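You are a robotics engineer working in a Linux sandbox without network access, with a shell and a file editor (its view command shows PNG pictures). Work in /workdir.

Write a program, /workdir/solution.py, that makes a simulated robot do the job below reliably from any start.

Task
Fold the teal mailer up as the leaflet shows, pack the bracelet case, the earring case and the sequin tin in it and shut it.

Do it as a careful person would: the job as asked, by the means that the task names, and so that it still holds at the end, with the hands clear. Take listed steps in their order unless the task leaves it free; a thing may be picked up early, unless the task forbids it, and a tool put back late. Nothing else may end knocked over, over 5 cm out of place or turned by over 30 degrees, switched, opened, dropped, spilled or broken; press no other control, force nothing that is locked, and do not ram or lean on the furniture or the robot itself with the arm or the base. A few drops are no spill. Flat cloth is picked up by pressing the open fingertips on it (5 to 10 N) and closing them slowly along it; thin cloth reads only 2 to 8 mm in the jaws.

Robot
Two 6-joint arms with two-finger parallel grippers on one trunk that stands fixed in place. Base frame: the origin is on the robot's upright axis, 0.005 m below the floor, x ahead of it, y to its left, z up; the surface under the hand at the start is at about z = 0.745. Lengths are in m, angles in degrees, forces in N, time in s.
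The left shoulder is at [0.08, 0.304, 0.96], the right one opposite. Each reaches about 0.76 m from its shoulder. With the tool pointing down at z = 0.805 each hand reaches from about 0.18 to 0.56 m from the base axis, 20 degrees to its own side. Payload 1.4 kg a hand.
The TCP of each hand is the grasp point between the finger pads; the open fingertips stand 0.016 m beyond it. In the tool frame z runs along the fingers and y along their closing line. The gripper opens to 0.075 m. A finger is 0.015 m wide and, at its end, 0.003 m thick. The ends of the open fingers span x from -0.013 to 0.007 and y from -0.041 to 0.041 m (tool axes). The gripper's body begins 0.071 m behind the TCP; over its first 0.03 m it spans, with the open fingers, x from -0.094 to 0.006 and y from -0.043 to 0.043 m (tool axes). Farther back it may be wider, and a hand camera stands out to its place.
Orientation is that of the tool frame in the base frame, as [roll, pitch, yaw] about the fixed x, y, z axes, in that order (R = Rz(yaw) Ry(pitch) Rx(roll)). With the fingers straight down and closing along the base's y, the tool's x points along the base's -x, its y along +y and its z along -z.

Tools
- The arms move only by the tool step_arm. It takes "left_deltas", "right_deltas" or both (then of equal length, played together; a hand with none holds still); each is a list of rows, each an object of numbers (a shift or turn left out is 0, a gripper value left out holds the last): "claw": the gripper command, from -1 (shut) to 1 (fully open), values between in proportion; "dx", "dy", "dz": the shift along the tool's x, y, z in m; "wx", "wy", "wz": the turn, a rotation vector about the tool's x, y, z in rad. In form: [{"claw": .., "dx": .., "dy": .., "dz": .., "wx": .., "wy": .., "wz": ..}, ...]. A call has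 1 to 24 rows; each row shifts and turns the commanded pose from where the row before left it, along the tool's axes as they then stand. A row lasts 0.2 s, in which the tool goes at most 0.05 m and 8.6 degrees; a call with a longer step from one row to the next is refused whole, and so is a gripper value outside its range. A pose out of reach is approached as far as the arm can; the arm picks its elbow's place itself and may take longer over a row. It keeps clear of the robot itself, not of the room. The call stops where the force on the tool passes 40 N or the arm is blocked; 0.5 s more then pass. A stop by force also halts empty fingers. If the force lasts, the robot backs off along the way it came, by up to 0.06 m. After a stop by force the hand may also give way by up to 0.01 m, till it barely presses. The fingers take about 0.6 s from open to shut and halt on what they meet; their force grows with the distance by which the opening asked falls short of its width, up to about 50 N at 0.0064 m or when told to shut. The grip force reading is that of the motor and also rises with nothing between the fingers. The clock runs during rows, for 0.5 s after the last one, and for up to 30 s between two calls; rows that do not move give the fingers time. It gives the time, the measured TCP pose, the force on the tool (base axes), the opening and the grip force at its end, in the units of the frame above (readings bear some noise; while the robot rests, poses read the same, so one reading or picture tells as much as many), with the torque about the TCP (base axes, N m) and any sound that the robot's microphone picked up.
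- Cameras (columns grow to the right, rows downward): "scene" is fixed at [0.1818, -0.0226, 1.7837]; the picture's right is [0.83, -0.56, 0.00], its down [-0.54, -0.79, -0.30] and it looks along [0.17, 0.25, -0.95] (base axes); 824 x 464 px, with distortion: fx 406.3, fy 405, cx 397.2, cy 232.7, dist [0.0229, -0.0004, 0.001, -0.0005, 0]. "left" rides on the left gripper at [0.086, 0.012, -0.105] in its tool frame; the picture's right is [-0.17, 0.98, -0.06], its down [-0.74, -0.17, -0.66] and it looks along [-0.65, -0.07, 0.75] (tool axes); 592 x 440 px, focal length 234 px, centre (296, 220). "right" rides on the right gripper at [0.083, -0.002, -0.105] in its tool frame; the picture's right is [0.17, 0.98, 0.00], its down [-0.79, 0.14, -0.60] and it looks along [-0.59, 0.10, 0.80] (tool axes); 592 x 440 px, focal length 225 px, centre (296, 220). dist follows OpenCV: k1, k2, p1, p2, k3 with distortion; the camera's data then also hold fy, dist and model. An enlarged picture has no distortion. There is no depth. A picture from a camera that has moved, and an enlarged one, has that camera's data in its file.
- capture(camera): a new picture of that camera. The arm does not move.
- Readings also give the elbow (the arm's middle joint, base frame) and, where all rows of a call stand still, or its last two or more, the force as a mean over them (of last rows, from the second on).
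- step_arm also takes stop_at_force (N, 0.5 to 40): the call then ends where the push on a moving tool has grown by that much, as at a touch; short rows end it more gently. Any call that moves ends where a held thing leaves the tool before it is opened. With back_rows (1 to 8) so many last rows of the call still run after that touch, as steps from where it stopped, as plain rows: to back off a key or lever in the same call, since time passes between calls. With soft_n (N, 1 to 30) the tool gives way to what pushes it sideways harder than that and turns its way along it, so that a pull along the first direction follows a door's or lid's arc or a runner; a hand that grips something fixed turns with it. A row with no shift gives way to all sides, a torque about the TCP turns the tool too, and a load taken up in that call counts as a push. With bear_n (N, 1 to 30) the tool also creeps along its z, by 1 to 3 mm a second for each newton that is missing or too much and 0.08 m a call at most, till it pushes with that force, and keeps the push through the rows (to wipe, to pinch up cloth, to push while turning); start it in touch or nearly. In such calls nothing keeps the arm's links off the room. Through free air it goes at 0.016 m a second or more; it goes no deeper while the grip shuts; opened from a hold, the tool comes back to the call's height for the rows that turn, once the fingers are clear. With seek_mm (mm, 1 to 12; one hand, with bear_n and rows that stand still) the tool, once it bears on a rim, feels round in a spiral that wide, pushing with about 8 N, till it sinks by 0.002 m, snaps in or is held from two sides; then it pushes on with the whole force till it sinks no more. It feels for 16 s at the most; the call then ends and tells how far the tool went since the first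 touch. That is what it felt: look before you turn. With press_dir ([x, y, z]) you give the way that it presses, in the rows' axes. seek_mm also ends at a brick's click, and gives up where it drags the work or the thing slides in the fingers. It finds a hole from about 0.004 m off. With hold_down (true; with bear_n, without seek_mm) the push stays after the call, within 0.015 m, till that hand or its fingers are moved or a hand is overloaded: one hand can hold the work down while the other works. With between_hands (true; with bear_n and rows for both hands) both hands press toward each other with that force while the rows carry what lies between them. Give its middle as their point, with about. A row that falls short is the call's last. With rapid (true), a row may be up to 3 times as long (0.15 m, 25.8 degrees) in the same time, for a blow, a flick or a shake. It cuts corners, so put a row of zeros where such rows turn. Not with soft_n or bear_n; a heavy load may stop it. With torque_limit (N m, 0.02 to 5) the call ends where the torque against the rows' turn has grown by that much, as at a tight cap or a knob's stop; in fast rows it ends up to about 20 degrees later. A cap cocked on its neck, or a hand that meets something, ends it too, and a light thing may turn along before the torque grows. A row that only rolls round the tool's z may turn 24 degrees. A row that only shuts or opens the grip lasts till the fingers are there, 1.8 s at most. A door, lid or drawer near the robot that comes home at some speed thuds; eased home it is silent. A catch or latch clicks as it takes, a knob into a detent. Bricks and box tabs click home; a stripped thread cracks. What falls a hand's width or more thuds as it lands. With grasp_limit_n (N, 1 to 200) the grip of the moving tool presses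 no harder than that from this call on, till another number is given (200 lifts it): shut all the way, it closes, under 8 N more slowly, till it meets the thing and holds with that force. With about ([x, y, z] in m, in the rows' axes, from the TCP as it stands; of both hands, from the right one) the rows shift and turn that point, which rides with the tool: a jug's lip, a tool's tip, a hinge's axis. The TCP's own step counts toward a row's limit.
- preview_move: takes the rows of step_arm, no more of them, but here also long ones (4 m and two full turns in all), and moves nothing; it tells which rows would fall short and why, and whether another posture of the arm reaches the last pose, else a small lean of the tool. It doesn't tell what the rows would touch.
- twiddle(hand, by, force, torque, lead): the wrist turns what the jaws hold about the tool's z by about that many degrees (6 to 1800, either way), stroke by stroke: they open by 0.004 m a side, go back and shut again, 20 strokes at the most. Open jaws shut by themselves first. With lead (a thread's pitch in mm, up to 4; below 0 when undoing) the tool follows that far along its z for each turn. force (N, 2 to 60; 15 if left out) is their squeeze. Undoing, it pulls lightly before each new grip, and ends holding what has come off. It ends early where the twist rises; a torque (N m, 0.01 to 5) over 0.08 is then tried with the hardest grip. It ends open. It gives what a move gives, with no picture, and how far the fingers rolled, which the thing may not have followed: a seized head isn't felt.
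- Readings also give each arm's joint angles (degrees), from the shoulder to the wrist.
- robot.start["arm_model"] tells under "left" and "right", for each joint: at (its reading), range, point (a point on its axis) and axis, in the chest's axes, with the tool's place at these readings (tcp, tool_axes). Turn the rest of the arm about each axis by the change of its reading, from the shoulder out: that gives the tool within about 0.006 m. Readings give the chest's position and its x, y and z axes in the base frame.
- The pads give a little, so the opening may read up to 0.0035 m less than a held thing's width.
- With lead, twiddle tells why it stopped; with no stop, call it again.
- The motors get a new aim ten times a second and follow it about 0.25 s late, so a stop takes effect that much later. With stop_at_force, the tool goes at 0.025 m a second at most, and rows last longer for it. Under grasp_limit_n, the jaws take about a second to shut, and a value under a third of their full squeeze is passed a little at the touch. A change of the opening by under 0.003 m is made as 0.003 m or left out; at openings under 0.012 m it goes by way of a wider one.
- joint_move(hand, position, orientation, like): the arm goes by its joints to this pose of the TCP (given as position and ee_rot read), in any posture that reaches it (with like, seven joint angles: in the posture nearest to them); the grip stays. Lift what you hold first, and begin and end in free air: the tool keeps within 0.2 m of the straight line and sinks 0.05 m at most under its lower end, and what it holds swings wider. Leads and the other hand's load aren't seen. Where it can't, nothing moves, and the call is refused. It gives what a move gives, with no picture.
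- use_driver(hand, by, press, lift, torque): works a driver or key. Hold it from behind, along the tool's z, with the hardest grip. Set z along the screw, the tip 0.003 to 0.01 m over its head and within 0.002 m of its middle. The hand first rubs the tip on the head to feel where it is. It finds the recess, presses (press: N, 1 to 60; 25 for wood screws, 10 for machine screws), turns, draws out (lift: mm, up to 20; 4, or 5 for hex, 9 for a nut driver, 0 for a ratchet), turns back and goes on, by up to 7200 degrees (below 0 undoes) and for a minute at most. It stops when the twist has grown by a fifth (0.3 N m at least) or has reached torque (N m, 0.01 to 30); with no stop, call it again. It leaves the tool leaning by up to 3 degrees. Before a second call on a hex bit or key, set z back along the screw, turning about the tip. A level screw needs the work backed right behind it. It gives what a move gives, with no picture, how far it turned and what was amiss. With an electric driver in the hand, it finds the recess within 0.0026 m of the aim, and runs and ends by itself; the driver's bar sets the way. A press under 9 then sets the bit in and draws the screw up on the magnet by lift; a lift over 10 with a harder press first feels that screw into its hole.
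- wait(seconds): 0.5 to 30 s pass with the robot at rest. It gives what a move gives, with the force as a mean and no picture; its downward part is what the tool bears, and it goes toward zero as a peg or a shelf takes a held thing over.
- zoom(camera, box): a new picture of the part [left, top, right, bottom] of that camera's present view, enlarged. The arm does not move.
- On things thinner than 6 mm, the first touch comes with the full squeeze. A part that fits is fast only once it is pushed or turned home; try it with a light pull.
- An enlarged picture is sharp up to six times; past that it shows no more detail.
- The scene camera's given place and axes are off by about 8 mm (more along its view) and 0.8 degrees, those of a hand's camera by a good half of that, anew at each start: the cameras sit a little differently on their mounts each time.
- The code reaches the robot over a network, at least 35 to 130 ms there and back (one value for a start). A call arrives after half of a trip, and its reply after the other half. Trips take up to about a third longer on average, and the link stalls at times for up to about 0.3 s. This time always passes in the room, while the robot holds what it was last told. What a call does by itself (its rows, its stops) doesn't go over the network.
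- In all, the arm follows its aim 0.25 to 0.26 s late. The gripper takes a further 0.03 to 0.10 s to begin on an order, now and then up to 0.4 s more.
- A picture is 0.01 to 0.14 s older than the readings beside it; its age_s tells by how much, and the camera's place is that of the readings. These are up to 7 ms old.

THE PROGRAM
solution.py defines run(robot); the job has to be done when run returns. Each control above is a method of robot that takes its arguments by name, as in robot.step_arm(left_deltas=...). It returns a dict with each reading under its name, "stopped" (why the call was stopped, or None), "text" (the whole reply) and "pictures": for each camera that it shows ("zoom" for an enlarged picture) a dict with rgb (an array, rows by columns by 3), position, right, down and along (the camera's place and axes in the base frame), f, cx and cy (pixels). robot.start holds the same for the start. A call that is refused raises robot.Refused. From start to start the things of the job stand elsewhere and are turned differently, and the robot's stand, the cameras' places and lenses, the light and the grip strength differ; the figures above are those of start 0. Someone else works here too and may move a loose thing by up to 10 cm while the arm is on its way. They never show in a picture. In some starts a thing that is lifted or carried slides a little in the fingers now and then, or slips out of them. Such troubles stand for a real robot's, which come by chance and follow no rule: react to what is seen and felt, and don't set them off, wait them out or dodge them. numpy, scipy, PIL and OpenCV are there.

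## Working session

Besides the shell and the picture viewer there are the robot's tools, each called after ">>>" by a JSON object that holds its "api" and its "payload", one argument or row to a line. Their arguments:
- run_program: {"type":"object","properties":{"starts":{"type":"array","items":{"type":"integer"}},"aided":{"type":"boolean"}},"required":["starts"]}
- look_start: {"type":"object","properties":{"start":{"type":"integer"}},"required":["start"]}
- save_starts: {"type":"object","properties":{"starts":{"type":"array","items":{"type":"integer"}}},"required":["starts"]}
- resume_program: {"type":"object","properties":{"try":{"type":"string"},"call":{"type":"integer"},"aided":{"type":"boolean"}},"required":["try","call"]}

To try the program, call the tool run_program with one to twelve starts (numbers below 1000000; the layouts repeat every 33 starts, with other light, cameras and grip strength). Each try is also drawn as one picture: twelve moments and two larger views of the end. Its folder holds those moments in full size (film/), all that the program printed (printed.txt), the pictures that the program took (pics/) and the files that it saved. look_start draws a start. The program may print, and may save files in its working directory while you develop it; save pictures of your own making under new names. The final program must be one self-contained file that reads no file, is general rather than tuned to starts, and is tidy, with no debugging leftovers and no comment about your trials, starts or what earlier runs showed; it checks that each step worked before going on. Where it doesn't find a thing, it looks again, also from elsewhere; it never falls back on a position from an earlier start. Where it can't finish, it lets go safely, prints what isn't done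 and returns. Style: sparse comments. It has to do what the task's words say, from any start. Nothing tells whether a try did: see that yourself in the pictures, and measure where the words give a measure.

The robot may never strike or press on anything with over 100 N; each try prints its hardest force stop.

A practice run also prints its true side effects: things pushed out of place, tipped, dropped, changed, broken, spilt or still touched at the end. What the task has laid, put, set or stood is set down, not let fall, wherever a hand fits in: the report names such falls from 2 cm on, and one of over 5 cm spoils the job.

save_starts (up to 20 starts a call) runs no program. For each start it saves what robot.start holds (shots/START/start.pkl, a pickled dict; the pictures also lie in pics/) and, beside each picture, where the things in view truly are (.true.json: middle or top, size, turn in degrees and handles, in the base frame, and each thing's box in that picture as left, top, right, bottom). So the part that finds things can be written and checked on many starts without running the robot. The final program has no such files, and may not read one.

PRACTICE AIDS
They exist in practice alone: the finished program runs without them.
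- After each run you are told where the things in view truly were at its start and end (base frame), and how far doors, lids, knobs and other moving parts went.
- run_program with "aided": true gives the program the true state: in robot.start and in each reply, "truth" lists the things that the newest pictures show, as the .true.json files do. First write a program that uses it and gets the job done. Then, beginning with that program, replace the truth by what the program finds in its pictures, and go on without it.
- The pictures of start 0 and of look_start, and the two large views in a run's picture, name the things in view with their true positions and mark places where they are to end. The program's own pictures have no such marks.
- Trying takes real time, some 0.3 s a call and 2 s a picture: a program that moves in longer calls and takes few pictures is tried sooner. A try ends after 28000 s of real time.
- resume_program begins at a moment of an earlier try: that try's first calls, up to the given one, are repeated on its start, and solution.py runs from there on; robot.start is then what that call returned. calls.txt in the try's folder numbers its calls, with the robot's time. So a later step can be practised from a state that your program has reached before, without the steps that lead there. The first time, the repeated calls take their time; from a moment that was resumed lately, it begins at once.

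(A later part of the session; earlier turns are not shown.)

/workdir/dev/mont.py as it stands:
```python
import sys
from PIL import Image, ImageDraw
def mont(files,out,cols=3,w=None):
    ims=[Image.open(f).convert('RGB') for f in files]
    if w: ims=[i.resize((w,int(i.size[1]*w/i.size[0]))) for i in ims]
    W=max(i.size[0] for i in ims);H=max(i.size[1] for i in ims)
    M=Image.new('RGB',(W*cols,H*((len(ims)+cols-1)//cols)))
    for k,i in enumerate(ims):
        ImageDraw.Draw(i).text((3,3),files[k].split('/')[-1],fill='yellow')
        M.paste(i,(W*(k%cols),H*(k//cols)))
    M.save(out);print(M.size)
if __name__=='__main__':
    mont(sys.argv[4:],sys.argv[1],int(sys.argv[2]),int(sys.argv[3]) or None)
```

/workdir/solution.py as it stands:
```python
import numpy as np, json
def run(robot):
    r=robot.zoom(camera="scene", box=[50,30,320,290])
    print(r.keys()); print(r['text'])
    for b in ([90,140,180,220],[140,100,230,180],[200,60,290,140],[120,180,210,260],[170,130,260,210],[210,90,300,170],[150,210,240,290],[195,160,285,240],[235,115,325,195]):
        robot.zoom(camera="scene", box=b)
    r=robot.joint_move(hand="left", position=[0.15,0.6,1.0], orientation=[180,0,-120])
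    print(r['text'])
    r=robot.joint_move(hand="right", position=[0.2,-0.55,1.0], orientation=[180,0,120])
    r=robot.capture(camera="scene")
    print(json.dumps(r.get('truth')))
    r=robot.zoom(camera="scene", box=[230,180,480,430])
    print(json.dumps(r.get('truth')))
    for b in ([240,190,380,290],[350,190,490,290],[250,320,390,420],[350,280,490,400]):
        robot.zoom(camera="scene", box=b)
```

View /workdir/dev/rect.png

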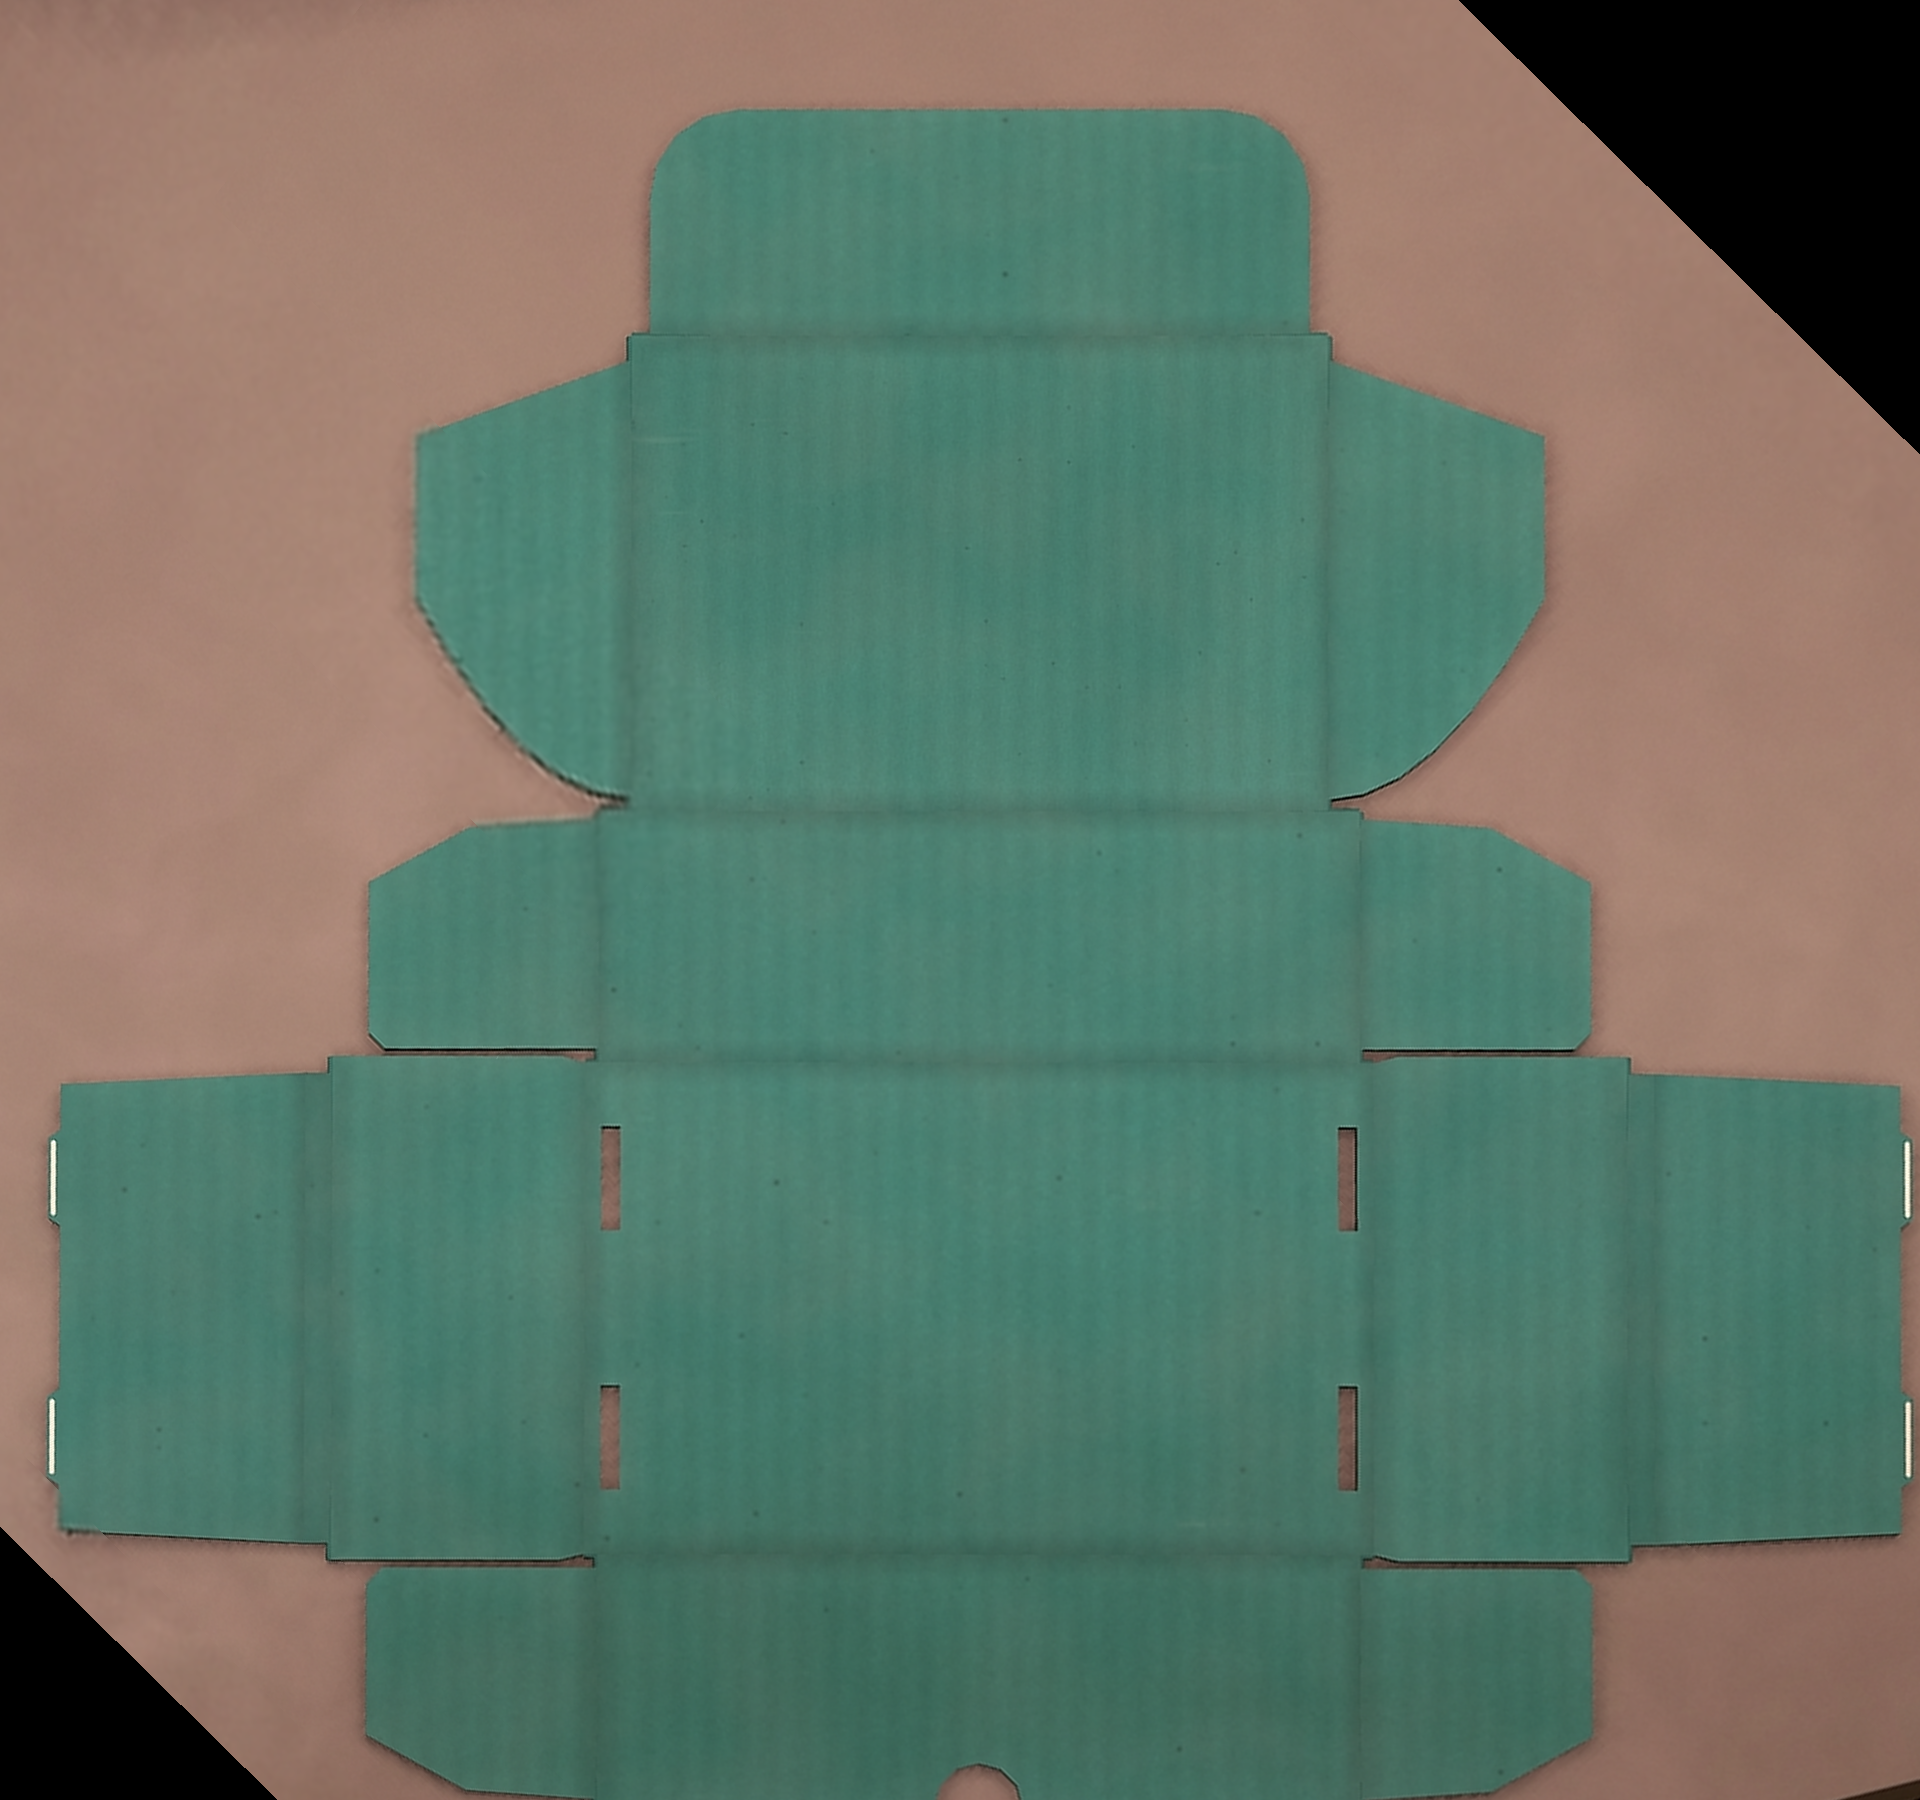

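```bash
cd /workdir
cat > dev/lib0.py <<'E'
import numpy as np, json, pickle
from scipy.spatial.transform import Rotation as Ro
LOG=open('log.txt','w')
def log(*a):
    print(*a,file=LOG);LOG.flush()
np.set_printoptions(suppress=True,precision=4,linewidth=200)
def pose(r,h):
    return np.array(r[h+'_position']),Ro.from_euler('xyz',r[h+'_ee_rot'],degrees=True).as_matrix()
def eul(R): return Ro.from_matrix(R).as_euler('xyz',degrees=True)
def E(*a): return Ro.from_euler('xyz',a,degrees=True).as_matrix()
class B:
    def __init__(s,robot):
        s.rb=robot;s.r=robot.start;s.c={h:pose(s.r,h) for h in('left','right')}
    def rows(s,h,p,R,v=0.03,w=7):
        p0,R0=s.c[h];p=np.array(p,float)
        rv=Ro.from_matrix(R0.T@R).as_rotvec()
        n=max(1,int(np.ceil(max(np.linalg.norm(p-p0)/v,np.degrees(np.linalg.norm(rv))/w))))
        o=[]
        for i in range(n):
            Ri=R0@Ro.from_rotvec(rv*i/n).as_matrix();d=Ri.T@(p-p0)/n
            o.append(dict(dx=d[0],dy=d[1],dz=d[2],wx=rv[0]/n,wy=rv[1]/n,wz=rv[2]/n))
        s.c[h]=(p,R);return o
    def go(s,h,p,R=None,v=0.03,w=7,claw=None,**k):
        if R is None:R=s.c[h][1]
        o=s.rows(h,p,R,v,w)
        if claw is not None:o[0]['claw']=claw
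        for i in range(0,len(o),24):
            s.r=s.rb.step_arm(**{h+'_deltas':o[i:i+24]},**k)
            if s.r['stopped']:break
        s.show(h);return s.r
    def show(s,h):
        p,R=pose(s.r,h)
        log(s.r['time_s'],h,'cmd',s.c[h][0],'err',((p-s.c[h][0])*1000).round(1),Ro.from_matrix(R@s.c[h][1].T).as_rotvec(degrees=True).round(1),'F',s.r[h+'_force'],s.r[h+'_finger_gap'],s.r['stopped'])
E
cat > dev/e1.py <<'E'
def run(robot):
    b=B(robot)
    D=E(180,0,180)
    b.go('right',[0.3,-0.2,1.0],D)
    r=b.go('left',[0.4,0.25,0.9],D,claw=-1); log(r['text']); log(r.keys()); log(r['pictures'].keys())
    for i in range(3): b.go('left',[0.4,0.25,0.9])
    for i in range(5): b.go('left',[0.4+0.001*(i+1),0.25,0.9])
    for i in range(5): b.go('left',[0.405-0.002*(i+1),0.25,0.9])
    for i in range(5): b.go('left',[0.395,0.25+0.002*(i+1),0.9])
    for i in range(5): b.go('left',[0.395,0.26,0.9+0.002*(i+1)])
    b.go('left',[0.44,0.228,0.78])
    for i in range(14): b.go('left',[0.44,0.228,0.778-0.002*i])
    b.go('left',[0.44,0.228,0.78])
    r=b.go('left',[0.44,0.228,0.74],v=0.003,stop_at_force=4); log(r['text'])
    b.go('left',[0.44,0.228,0.74])
    b.c['left']=pose(b.r,'left')
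    b.go('left',[0.44,0.228,0.77],D)
    r=robot.step_arm(left_deltas=[{}]*6,bear_n=5,hold_down=True); log(r['text'])
    b.r=r;b.c['left']=pose(b.r,'left')
    b.go('left',[0.44,0.228,0.95],D)
    cam=robot.start['pictures']['scene']
    def zoomat(p,h=55):
        d=np.array(p)-cam['position'];z=d@cam['along'];x=d@cam['right']/z*cam['f']+cam['cx'];y=d@cam['down']/z*cam['f']+cam['cy']
        robot.zoom(camera='scene',box=[int(x-h*1.77),int(y-h),int(x+h*1.77),int(y+h)])
        log('zoom',b.r['left_position'],b.r['left_ee_rot'],b.r['left_finger_gap'])
    P=np.array([0.55,0.15,1.05]); ray=P-cam['position'];ray/=np.linalg.norm(ray)
    z=np.array([0.9,-0.4,0]);z-=ray*(z@ray);z/=np.linalg.norm(z)
    R1=np.c_[-ray,np.cross(z,-ray),z]
    R2=np.c_[np.cross(ray,z),ray,z]
    R3=np.c_[ray,np.cross(z,ray),z]
    for R in (R3,R2):
        for c in(-1,1):
            b.go('left',P,R,claw=c);b.go('left',P,R);log(b.r['left_joint angles']);zoomat(P-z*0.06,85)
            if c<0: zoomat(P-z*0.02,38)
E
cat dev/lib0.py dev/e1.py > solution.py
```

```text
(no output)
```

>>> {"api": "run_program", "payload": {
  "starts": [3],
  "aided": true
}}

```text
start 3: the program ran to its end; ended at 59 s after 60 calls; force stops 0; side effects: none; picture: runs/004_start3/film.png
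truly, at the start (base frame, m): teal mailer middle [0.441, 0.228, 0.747], turned -104.0 degrees; bracelet case middle [0.57, -0.175, 0.763], turned 155.0 degrees; teal mailer inside top [0.445, 0.227, 0.749], turned -104.0 degrees; earring case middle [0.453, -0.131, 0.763], turned -142.0 degrees; sequin tin middle [0.361, -0.133, 0.763], turned 45.0 degrees; teal mailer right front ear middle [0.323, 0.131, 0.747], turned to -0.0 degrees (shut 90.0, open 0.0); teal mailer front wall middle [0.351, 0.25, 0.747], turned to 0.0 degrees (shut 90.0, open 0.0); teal mailer right outer wall middle [0.41, 0.102, 0.747], turned to 0.0 degrees (shut 90.0, open 0.0); teal mailer right wall top middle [0.402, 0.068, 0.747], turned to 0.0 degrees (shut 90.0, open 0.0); teal mailer right inner wall middle [0.394, 0.034, 0.747], turned to 0.0 degrees (shut 90.0, open 0.0); order board middle [0.485, -0.15, 0.75], turned -96.0 degrees; teal mailer right back ear middle [0.501, 0.088, 0.747], turned to 0.0 degrees (shut 90.0, open 0.0); teal mailer left front ear middle [0.38, 0.369, 0.747], turned to -0.0 degrees (shut 90.0, open 0.0); teal mailer back wall middle [0.531, 0.206, 0.747], turned to -0.0 degrees (shut 90.0, open 0.0); teal mailer left outer wall middle [0.471, 0.355, 0.747], turned to 0.0 degrees (shut 90.0, open 0.0); teal mailer left wall top middle [0.479, 0.388, 0.747], turned to 0.0 degrees (shut 90.0, open 0.0)
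truly, at the end (base frame, m): teal mailer middle [0.441, 0.228, 0.747], turned -104.0 degrees; bracelet case middle [0.57, -0.175, 0.763], turned 155.0 degrees; teal mailer inside top [0.445, 0.227, 0.749], turned -104.0 degrees; earring case middle [0.453, -0.131, 0.763], turned -142.0 degrees; sequin tin middle [0.361, -0.133, 0.763], turned 45.0 degrees; teal mailer back wall middle [0.531, 0.206, 0.747], turned to -0.0 degrees (shut 90.0, open 0.0); teal mailer right back ear middle [0.501, 0.088, 0.747], turned to 0.0 degrees (shut 90.0, open 0.0); teal mailer lid middle [0.62, 0.185, 0.747], turned to 0.0 degrees (shut 90.0, open 0.0); teal mailer right lid wing middle [0.595, 0.077, 0.747], turned to 0.0 degrees (shut 90.0, open 0.0); order board middle [0.485, -0.15, 0.75], turned -96.0 degrees; teal mailer right outer wall middle [0.41, 0.102, 0.747], turned to 0.0 degrees (shut 90.0, open 0.0); teal mailer right wall top middle [0.402, 0.068, 0.747], turned to -0.0 degrees (shut 90.0, open 0.0); teal mailer tuck flap middle [0.705, 0.164, 0.747], turned to -0.0 degrees (shut 90.0, open 0.0); teal mailer left back ear middle [0.558, 0.326, 0.747], turned to 0.0 degrees (shut 90.0, open 0.0); teal mailer left lid wing middle [0.647, 0.292, 0.747], turned to 0.0 degrees (shut 90.0, open 0.0); teal mailer right inner wall middle [0.394, 0.034, 0.747], turned to -0.0 degrees (shut 90.0, open 0.0)
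truly, parts that move: teal mailer right front ear turns from 90 (shut) to 0 (open) degrees: -0 at the start, -0 to -0 on the way, 0 at the end; teal mailer front wall turns from 90 (shut) to 0 (open) degrees: 0 at the start, 0 to 0 on the way, 0 at the end; teal mailer right outer wall turns from 90 (shut) to 0 (open) degrees: 0 at the start, 0 to 0 on the way, 0 at the end; teal mailer right wall top turns from 90 (shut) to 0 (open) degrees: 0 at the start, 0 to 0 on the way, -0 at the end; teal mailer right inner wall turns from 90 (shut) to 0 (open) degrees: 0 at the start, 0 to 0 on the way, -0 at the end; teal mailer right back ear turns from 90 (shut) to 0 (open) degrees: 0 at the start, 0 to 0 on the way, 0 at the end; teal mailer left front ear turns from 90 (shut) to 0 (open) degrees: -0 at the start, -0 to -0 on the way, 0 at the end; teal mailer back wall turns from 90 (shut) to 0 (open) degrees: -0 at the start, -0 to -0 on the way, -0 at the end
```

```bash
cd /workdir; ls runs/004_start3 runs/004_start3/pics | head -40; grep -v -E "^(right_|chest)" runs/004_start3/log.txt | cut -c1-400
```

```text
runs/004_start3:
calls.txt
film
film.png
log.txt
pics
printed.txt
solution.py

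runs/004_start3/pics:
000_left.json
000_left.png
000_right.json
000_right.png
000_scene.json
000_scene.png
058_zoom.json
058_zoom.png
059_zoom.json
059_zoom.png
062_zoom.json
062_zoom.png
066_zoom.json
066_zoom.png
067_zoom.json
067_zoom.png
070_zoom.json
070_zoom.png
1.2 right cmd [ 0.3 -0.2  1. ] err [ 1.7  0.4 -1. ] [-0.1  0.2  0.1] F [3.7, 0.9, 1.8] 0.075 None
3.1 left cmd [0.4  0.25 0.9 ] err [-4.7 -0.8  3.8] [-0.1  0.3  0. ] F [-5.7, 1.2, -0.7] 0.0 None
time_s: 3.1
left_position: [0.3953, 0.2492, 0.9038]
left_ee_rot: [-179.9, -0.3, 180.0]
left_force: [-5.7, 1.2, -0.7]
left_wrist_torque: [0.01, 0.07, 0.09]
left_finger_gap: 0.0
left_finger_force: 37.1
left_joint angles: [7.6, 26.4, 0.0, 89.4, 64.5, 89.9, 7.6]
left_elbow: [0.1959, 0.2821, 1.1968]
left joints allow a turn about the tool's z of: [130.0, -110.0]
dict_keys(['stopped', 'text', 'time_s', 'left_position', 'left_ee_rot', 'left_force', 'left_wrist_torque', 'left_finger_gap', 'left_finger_force', 'left_joint angles', 'left_elbow', 'right_position', 'right_ee_rot', 'right_force', 'right_wrist_torque', 'right_finger_gap', 'right_finger_force', 'right_joint angles', 'right_elbow', "left joints allow a turn about the tool's z of", 'chest position', 
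dict_keys([])
3.9 left cmd [0.4  0.25 0.9 ] err [-4.6 -0.6  3.6] [-0.1  0.3  0. ] F [-4.0, 0.3, -1.3] 0.0 None
4.8 left cmd [0.4  0.25 0.9 ] err [-4.6 -0.6  3.6] [-0.1  0.3  0. ] F [-4.1, -0.4, -0.5] 0.0 None
5.6 left cmd [0.4  0.25 0.9 ] err [-4.6 -0.6  3.6] [-0.1  0.3  0. ] F [-4.1, -0.2, -1.3] 0.0 None
6.7 left cmd [0.401 0.25  0.9  ] err [-3.8 -0.9  3.3] [-0.1  0.3  0. ] F [-5.3, 0.9, -1.3] 0.0 None
7.6 left cmd [0.402 0.25  0.9  ] err [-3.6 -1.2  3. ] [-0.1  0.2  0. ] F [-2.5, 0.1, -0.6] 0.0 None
8.4 left cmd [0.403 0.25  0.9  ] err [-2.9 -0.7  2.5] [-0.1  0.2  0. ] F [-5.3, 1.2, -1.3] 0.0 None
9.3 left cmd [0.404 0.25  0.9  ] err [-3.2 -0.9  1.9] [-0.1  0.2  0. ] F [-3.7, -0.1, -0.2] 0.0 None
10.2 left cmd [0.405 0.25  0.9  ] err [-1.6 -0.9  2. ] [-0.1 -0.1 -0. ] F [0.8, -0.4, 0.2] 0.0 None
11.2 left cmd [0.403 0.25  0.9  ] err [ 0.4 -0.9  2. ] [-0.1 -0.1 -0. ] F [-0.4, 0.5, 1.6] 0.0 None
12.1 left cmd [0.401 0.25  0.9  ] err [ 1.2 -0.8  0.8] [-0.1  0.1  0. ] F [2.5, -0.6, 0.8] 0.0 None
12.9 left cmd [0.399 0.25  0.9  ] err [ 0.2 -0.4 -2. ] [0.  0.6 0. ] F [4.8, -1.4, 1.3] 0.0 None
13.8 left cmd [0.397 0.25  0.9  ] err [ 0.3 -0.3 -3.1] [ 0.   0.8 -0. ] F [4.6, -1.0, 0.2] 0.0 None
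14.6 left cmd [0.395 0.25  0.9  ] err [ 0.5 -0.3 -2.9] [ 0.   0.8 -0. ] F [4.0, -1.1, 0.2] 0.0 None
15.5 left cmd [0.395 0.252 0.9  ] err [-0.1 -1.4 -2.9] [ 0.   0.8 -0. ] F [3.4, -1.2, 0.9] 0.0 None
16.3 left cmd [0.395 0.254 0.9  ] err [ 0.  -1.4 -3. ] [-0.   0.8  0.1] F [3.2, -1.1, 0.3] 0.0 None
17.2 left cmd [0.395 0.256 0.9  ] err [ 0.1 -1.4 -2.6] [-0.   0.7  0.2] F [4.2, -0.6, 1.0] 0.0 None
18.0 left cmd [0.395 0.258 0.9  ] err [-0.3 -1.3 -3.5] [-0.   0.8  0.2] F [3.2, -0.6, 0.6] 0.0 None
18.9 left cmd [0.395 0.26  0.9  ] err [-0.4 -1.  -3.3] [-0.   0.7  0.1] F [2.4, -1.3, -0.9] 0.0 None
19.7 left cmd [0.395 0.26  0.902] err [-0.3 -1.2 -4.5] [-0.   0.7  0.1] F [2.6, -0.2, -0.5] 0.0 None
20.6 left cmd [0.395 0.26  0.904] err [-1.5 -0.9 -5.3] [-0.   0.9  0.1] F [1.4, 0.5, -0.7] 0.0 None
21.4 left cmd [0.395 0.26  0.906] err [-2.5 -0.8 -7.1] [0.1 1.1 0.1] F [-0.2, -0.9, -2.5] 0.0 None
22.3 left cmd [0.395 0.26  0.908] err [-2.7 -0.8 -6.7] [0.1 1.1 0.1] F [-2.7, 0.2, -1.9] 0.0 None
23.1 left cmd [0.395 0.26  0.91 ] err [-2.1 -0.5 -7.1] [-0.   1.   0.1] F [-1.0, -0.9, -2.0] 0.0 None
24.8 left cmd [0.44  0.228 0.78 ] err [-3.2  1.7  3.3] [-0.1  0.2 -0.2] F [-5.8, 1.1, 1.6] 0.0 None
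25.6 left cmd [0.44  0.228 0.778] err [-2.3  1.3  2.4] [-0.1  0.3 -0.2] F [-3.2, 1.5, 0.0] 0.0 None
26.4 left cmd [0.44  0.228 0.776] err [-0.5  1.2  3.6] [-0.2 -0.1 -0.2] F [-2.6, 0.5, 0.4] 0.0 None
27.3 left cmd [0.44  0.228 0.774] err [-0.4  1.3  3.7] [-0.1  0.  -0.1] F [-2.3, 0.7, 0.9] 0.0 None
28.1 left cmd [0.44  0.228 0.772] err [0.2 1.2 4.3] [-0.2 -0.2 -0.1] F [-1.9, 0.0, 0.5] 0.0 None
29.0 left cmd [0.44  0.228 0.77 ] err [1.4 0.9 4.9] [-0.2 -0.4 -0.2] F [-0.8, -0.2, 1.3] 0.0 None
29.8 left cmd [0.44  0.228 0.768] err [1.1 1.1 4.3] [-0.2 -0.3 -0.1] F [-2.4, 0.0, 0.9] 0.0 None
30.7 left cmd [0.44  0.228 0.766] err [2.3 0.6 6.3] [-0.2 -0.6 -0.2] F [-0.5, 0.4, 1.4] 0.0 None
31.5 left cmd [0.44  0.228 0.764] err [2.9 0.4 6.1] [-0.2 -0.6 -0.2] F [0.0, 0.4, 0.9] 0.0 None
32.4 left cmd [0.44  0.228 0.762] err [2.7 0.5 5.4] [-0.2 -0.5 -0.2] F [0.2, 0.2, 1.0] 0.0 None
33.2 left cmd [0.44  0.228 0.76 ] err [3.4 1.  6.2] [-0.2 -0.7 -0.1] F [2.1, -1.2, 1.0] 0.0 None
34.1 left cmd [0.44  0.228 0.758] err [2.6 0.3 5.7] [-0.2 -0.5 -0.2] F [-0.5, 0.5, 1.5] 0.0 None
34.9 left cmd [0.44  0.228 0.756] err [2.6 0.3 7.6] [-0.2 -0.5 -0.2] F [-0.6, 0.7, 1.8] 0.0 None
35.8 left cmd [0.44  0.228 0.754] err [2.6 0.3 9.5] [-0.2 -0.5 -0.2] F [0.4, 0.2, 3.3] 0.0 None
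36.6 left cmd [0.44  0.228 0.752] err [ 2.6  0.3 11.4] [-0.2 -0.5 -0.2] F [-0.6, 0.2, 3.1] 0.0 None
37.6 left cmd [0.44  0.228 0.78 ] err [-6.6  2.2 -8.3] [ 0.1  1.6 -0.1] F [-0.6, 0.4, -1.9] 0.0 None
40.4 left cmd [0.44  0.228 0.74 ] err [ 3.7  1.1 24.1] [-0.2 -0.7 -0.1] F [0.6, -0.2, 0.3] 0.0 stopped in row 11 (left hand): the force on the tool changed by as much as was asked; the commanded pose now lies on the row's line, as far along as the tool got
time_s: 40.4
left_position: [0.4437, 0.2291, 0.7641]
left_ee_rot: [-179.8, 0.7, 179.9]
left_force: [0.6, -0.2, 0.3]
left_wrist_torque: [0.08, -0.02, 0.0]
left_finger_gap: 0.0
left_finger_force: 37.3
left_joint angles: [9.4, 47.8, 0.0, 87.6, 43.8, 89.9, 9.3]
left_elbow: [0.273, 0.2649, 1.1372]
left joints allow a turn about the tool's z of: [130.0, -110.0]
stopped in row 11 (left hand): the force on the tool changed by as much as was asked; the commanded pose now lies on the row's line, as far along as the tool got
41.2 left cmd [0.44  0.228 0.74 ] err [ 3.8  1.1 24.1] [-0.2 -0.7 -0.1] F [-0.4, 0.2, 0.3] 0.0 None
42.1 left cmd [0.44  0.228 0.77 ] err [ 0.4  0.7 -5. ] [-0.1  0.  -0.2] F [0.3, 0.9, -1.2] 0.0 None
time_s: 43.9
left_position: [0.4416, 0.2285, 0.7635]
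left_ee_rot: [-179.8, 0.3, 179.8]
left_force: [-1.4, 1.0, 3.7]
left_mean force: [0.4, 0.63, 2.66]
left_still pressing with: 5
left_wrist_torque: [-0.02, 0.05, 0.01]
left_finger_gap: 0.0
left_finger_force: 37.7
left_joint angles: [9.5, 47.9, 0.0, 87.7, 44.0, 89.9, 9.3]
left_elbow: [0.273, 0.2639, 1.1371]
left joints allow a turn about the tool's z of: [130.0, -110.0]
46.0 left cmd [0.44  0.228 0.95 ] err [ -2.6  -0.1 -23.3] [0.2 1.5 0.1] F [-0.6, 0.6, -2.1] 0.0 None
50.0 left cmd [0.55 0.15 1.05] err [ -7.    4.7 -21.3] [1.9 5.9 1.1] F [-2.8, 1.4, 1.6] 0.0 None
50.9 left cmd [0.55 0.15 1.05] err [ -7.    4.7 -21.4] [2.  6.  1.1] F [-2.7, 0.9, 1.9] 0.0 None
[14.2, 22.4, 0.0, 136.9, -87.3, 84.9, 9.6]
zoom [0.543, 0.1547, 1.0286] [-23.1, 70.5, -44.0] 0.0
zoom [0.543, 0.1547, 1.0286] [-23.1, 70.5, -44.0] 0.0
52.4 left cmd [0.55 0.15 1.05] err [ -6.7   4.2 -20.6] [1.9 5.9 1.1] F [-1.5, 0.9, 0.9] 0.0748 None
53.2 left cmd [0.55 0.15 1.05] err [ -6.7   4.2 -20.6] [1.9 5.9 1.1] F [-2.2, 0.8, 0.5] 0.0748 None
[14.3, 22.4, 0.0, 136.9, -87.3, 84.9, 9.7]
zoom [0.5433, 0.1542, 1.0294] [-23.2, 70.4, -44.1] 0.0748
55.2 left cmd [0.55 0.15 1.05] err [ -5.9   1.2 -15.8] [ 50.3 -12.4  20.4] F [-2.3, 0.4, 1.2] 0.0 None
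56.1 left cmd [0.55 0.15 1.05] err [ -5.9   1.3 -15.8] [ 50.3 -12.4  20.4] F [-2.7, -0.3, 1.6] 0.0 None
[10.7, 24.5, 0.0, 135.0, -87.3, 81.1, 45.4]
zoom [0.5441, 0.1513, 1.0342] [-64.7, 44.5, -91.7] 0.0
zoom [0.5441, 0.1513, 1.0342] [-64.7, 44.5, -91.7] 0.0
58.0 left cmd [0.55 0.15 1.05] err [ -5.7   1.2 -17. ] [ 50.2 -12.3  20.3] F [-1.9, 0.3, 1.3] 0.075 None
58.9 left cmd [0.55 0.15 1.05] err [ -5.7   1.2 -17. ] [ 50.2 -12.3  20.3] F [-2.4, -0.6, 0.8] 0.075 None
[10.6, 24.8, 0.0, 134.9, -87.6, 80.9, 45.6]
zoom [0.5443, 0.1512, 1.033] [-64.8, 44.4, -91.9] 0.075
```

```bash
cd /workdir && python3 dev/mont.py dev/a.png 2 0 runs/004_start3/pics/0{58,59,62,66,67,70}_zoom.png
```

```text
(1648, 1380)
```

View /workdir/dev/a.png

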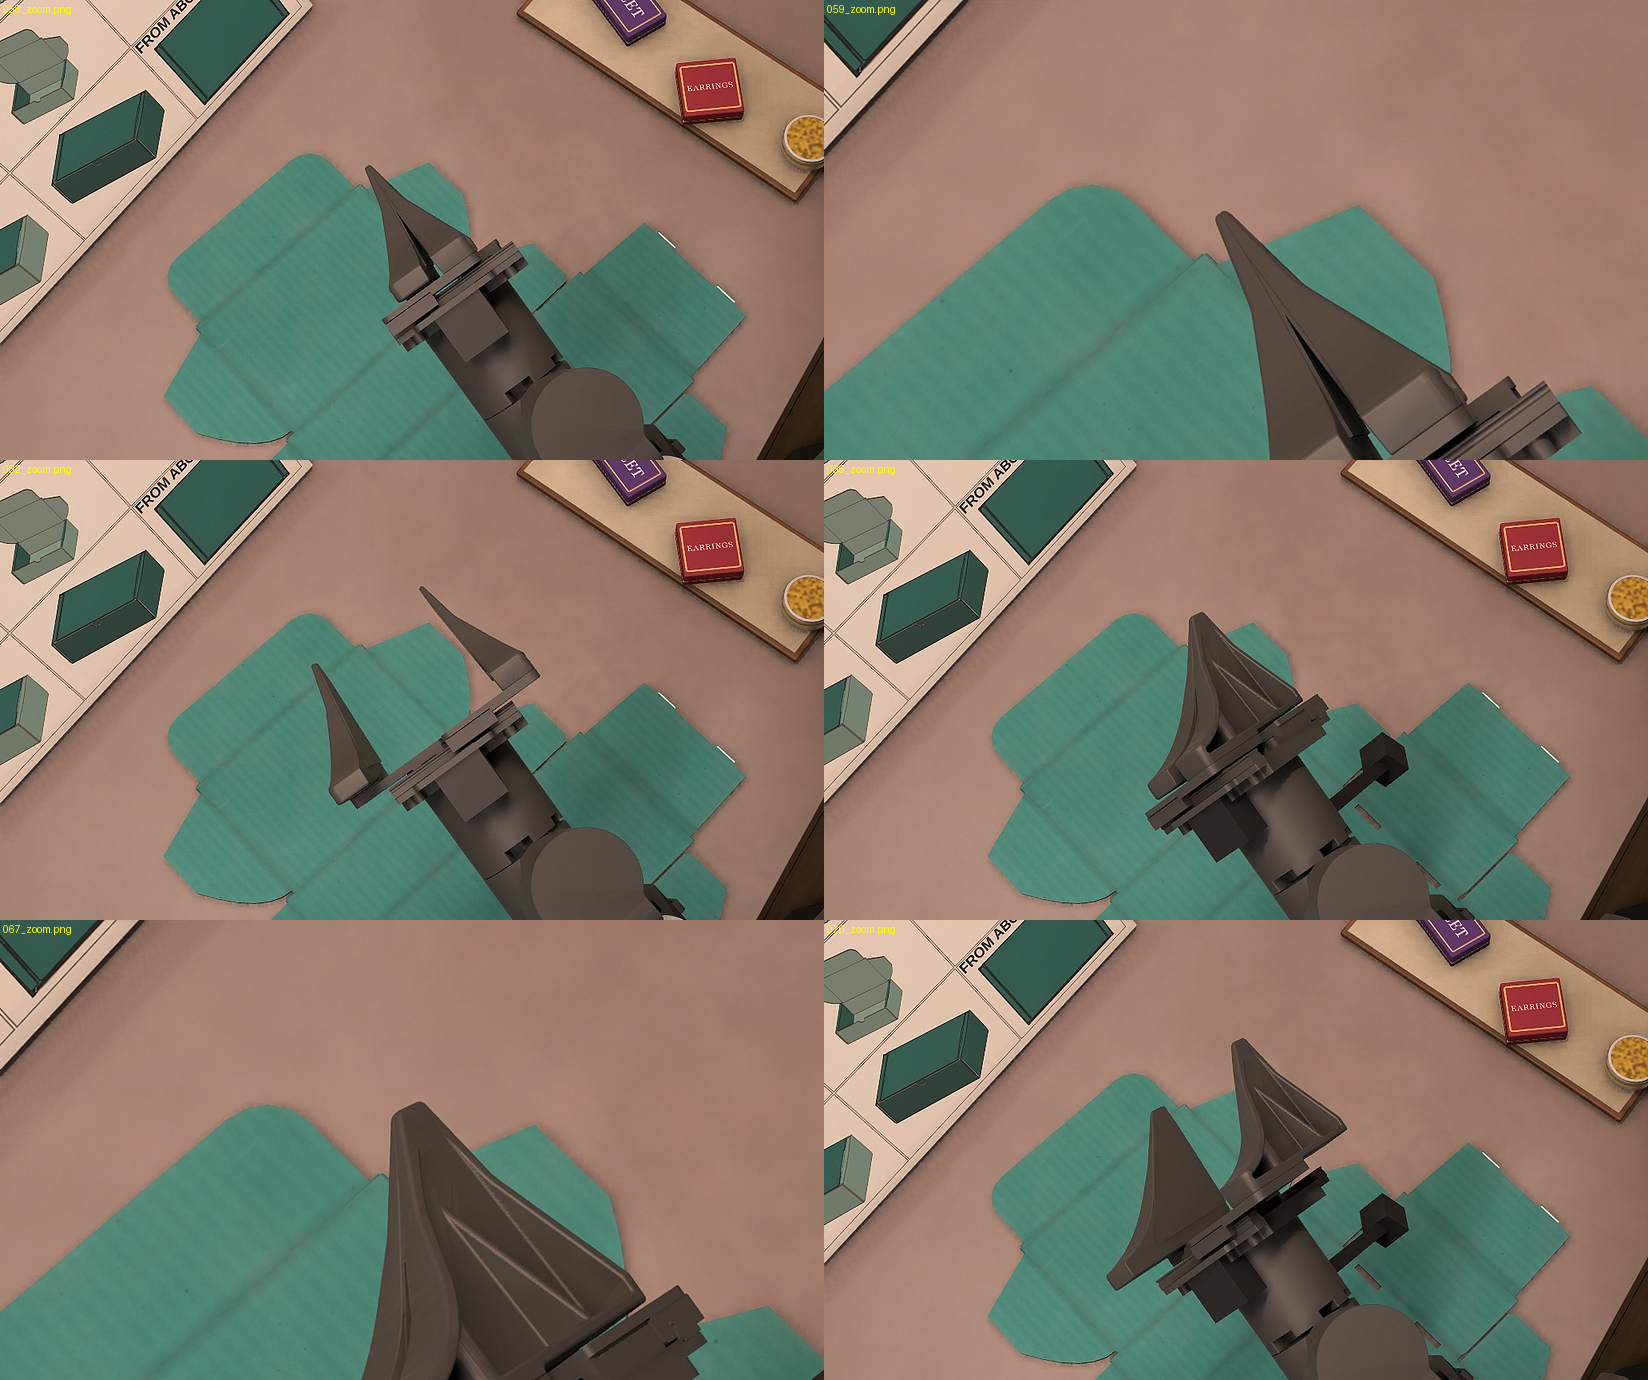

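```bash
cd /workdir
cat > dev/top.py <<'E'
import pickle,numpy as np,cv2
S=0.004
xs=np.arange(1.05,-0.05,-S);ys=np.arange(0.85,-0.65,-S)
P=np.stack(np.broadcast_arrays(xs[:,None],ys[None,:],0.742),-1)
T=[]
for s in range(33):
    j=pickle.load(open(f'shots/{s}/start.pkl','rb'))['pictures']['scene']
    d=P-j['position'];z=d@j['along'];x=(d@j['right'])/z;y=(d@j['down'])/z
    r2=x*x+y*y;k=1+j['dist'][0]*r2+j['dist'][1]*r2*r2
    w=cv2.remap(j['rgb'][...,::-1],(x*k*j['f']+j['cx']).astype('f4'),(y*k*j['fy']+j['cy']).astype('f4'),cv2.INTER_LINEAR).copy()
    for y0 in(.3,-.3): cv2.circle(w,(int((0.85-y0)/S),int((1.05-.06)/S)),int(.55/S),(0,255,255),1)
    cv2.putText(w,str(s),(3,15),0,0.5,(0,255,255));T.append(w)
    if s<6: print(j['dist'],j['model'])
T+=[T[0]*0]*2
cv2.imwrite('dev/a.png',np.vstack([np.hstack(T[i*5:i*5+5]) for i in range(7)]))
E
python3 dev/top.py
```

```text
[ 0.0229 -0.0004  0.001  -0.0005  0.    ] radial
[ 0.0527 -0.0385 -0.0006  0.0007  0.    ] radial
[ 0.0458  0.0003 -0.0005 -0.0012  0.    ] radial
[-0.0109 -0.007   0.0014 -0.0003  0.    ] radial
[ 0.0485 -0.0096 -0.0003 -0.0004  0.    ] radial
[-0.0046 -0.0042 -0.0011  0.0018  0.    ] radial
```

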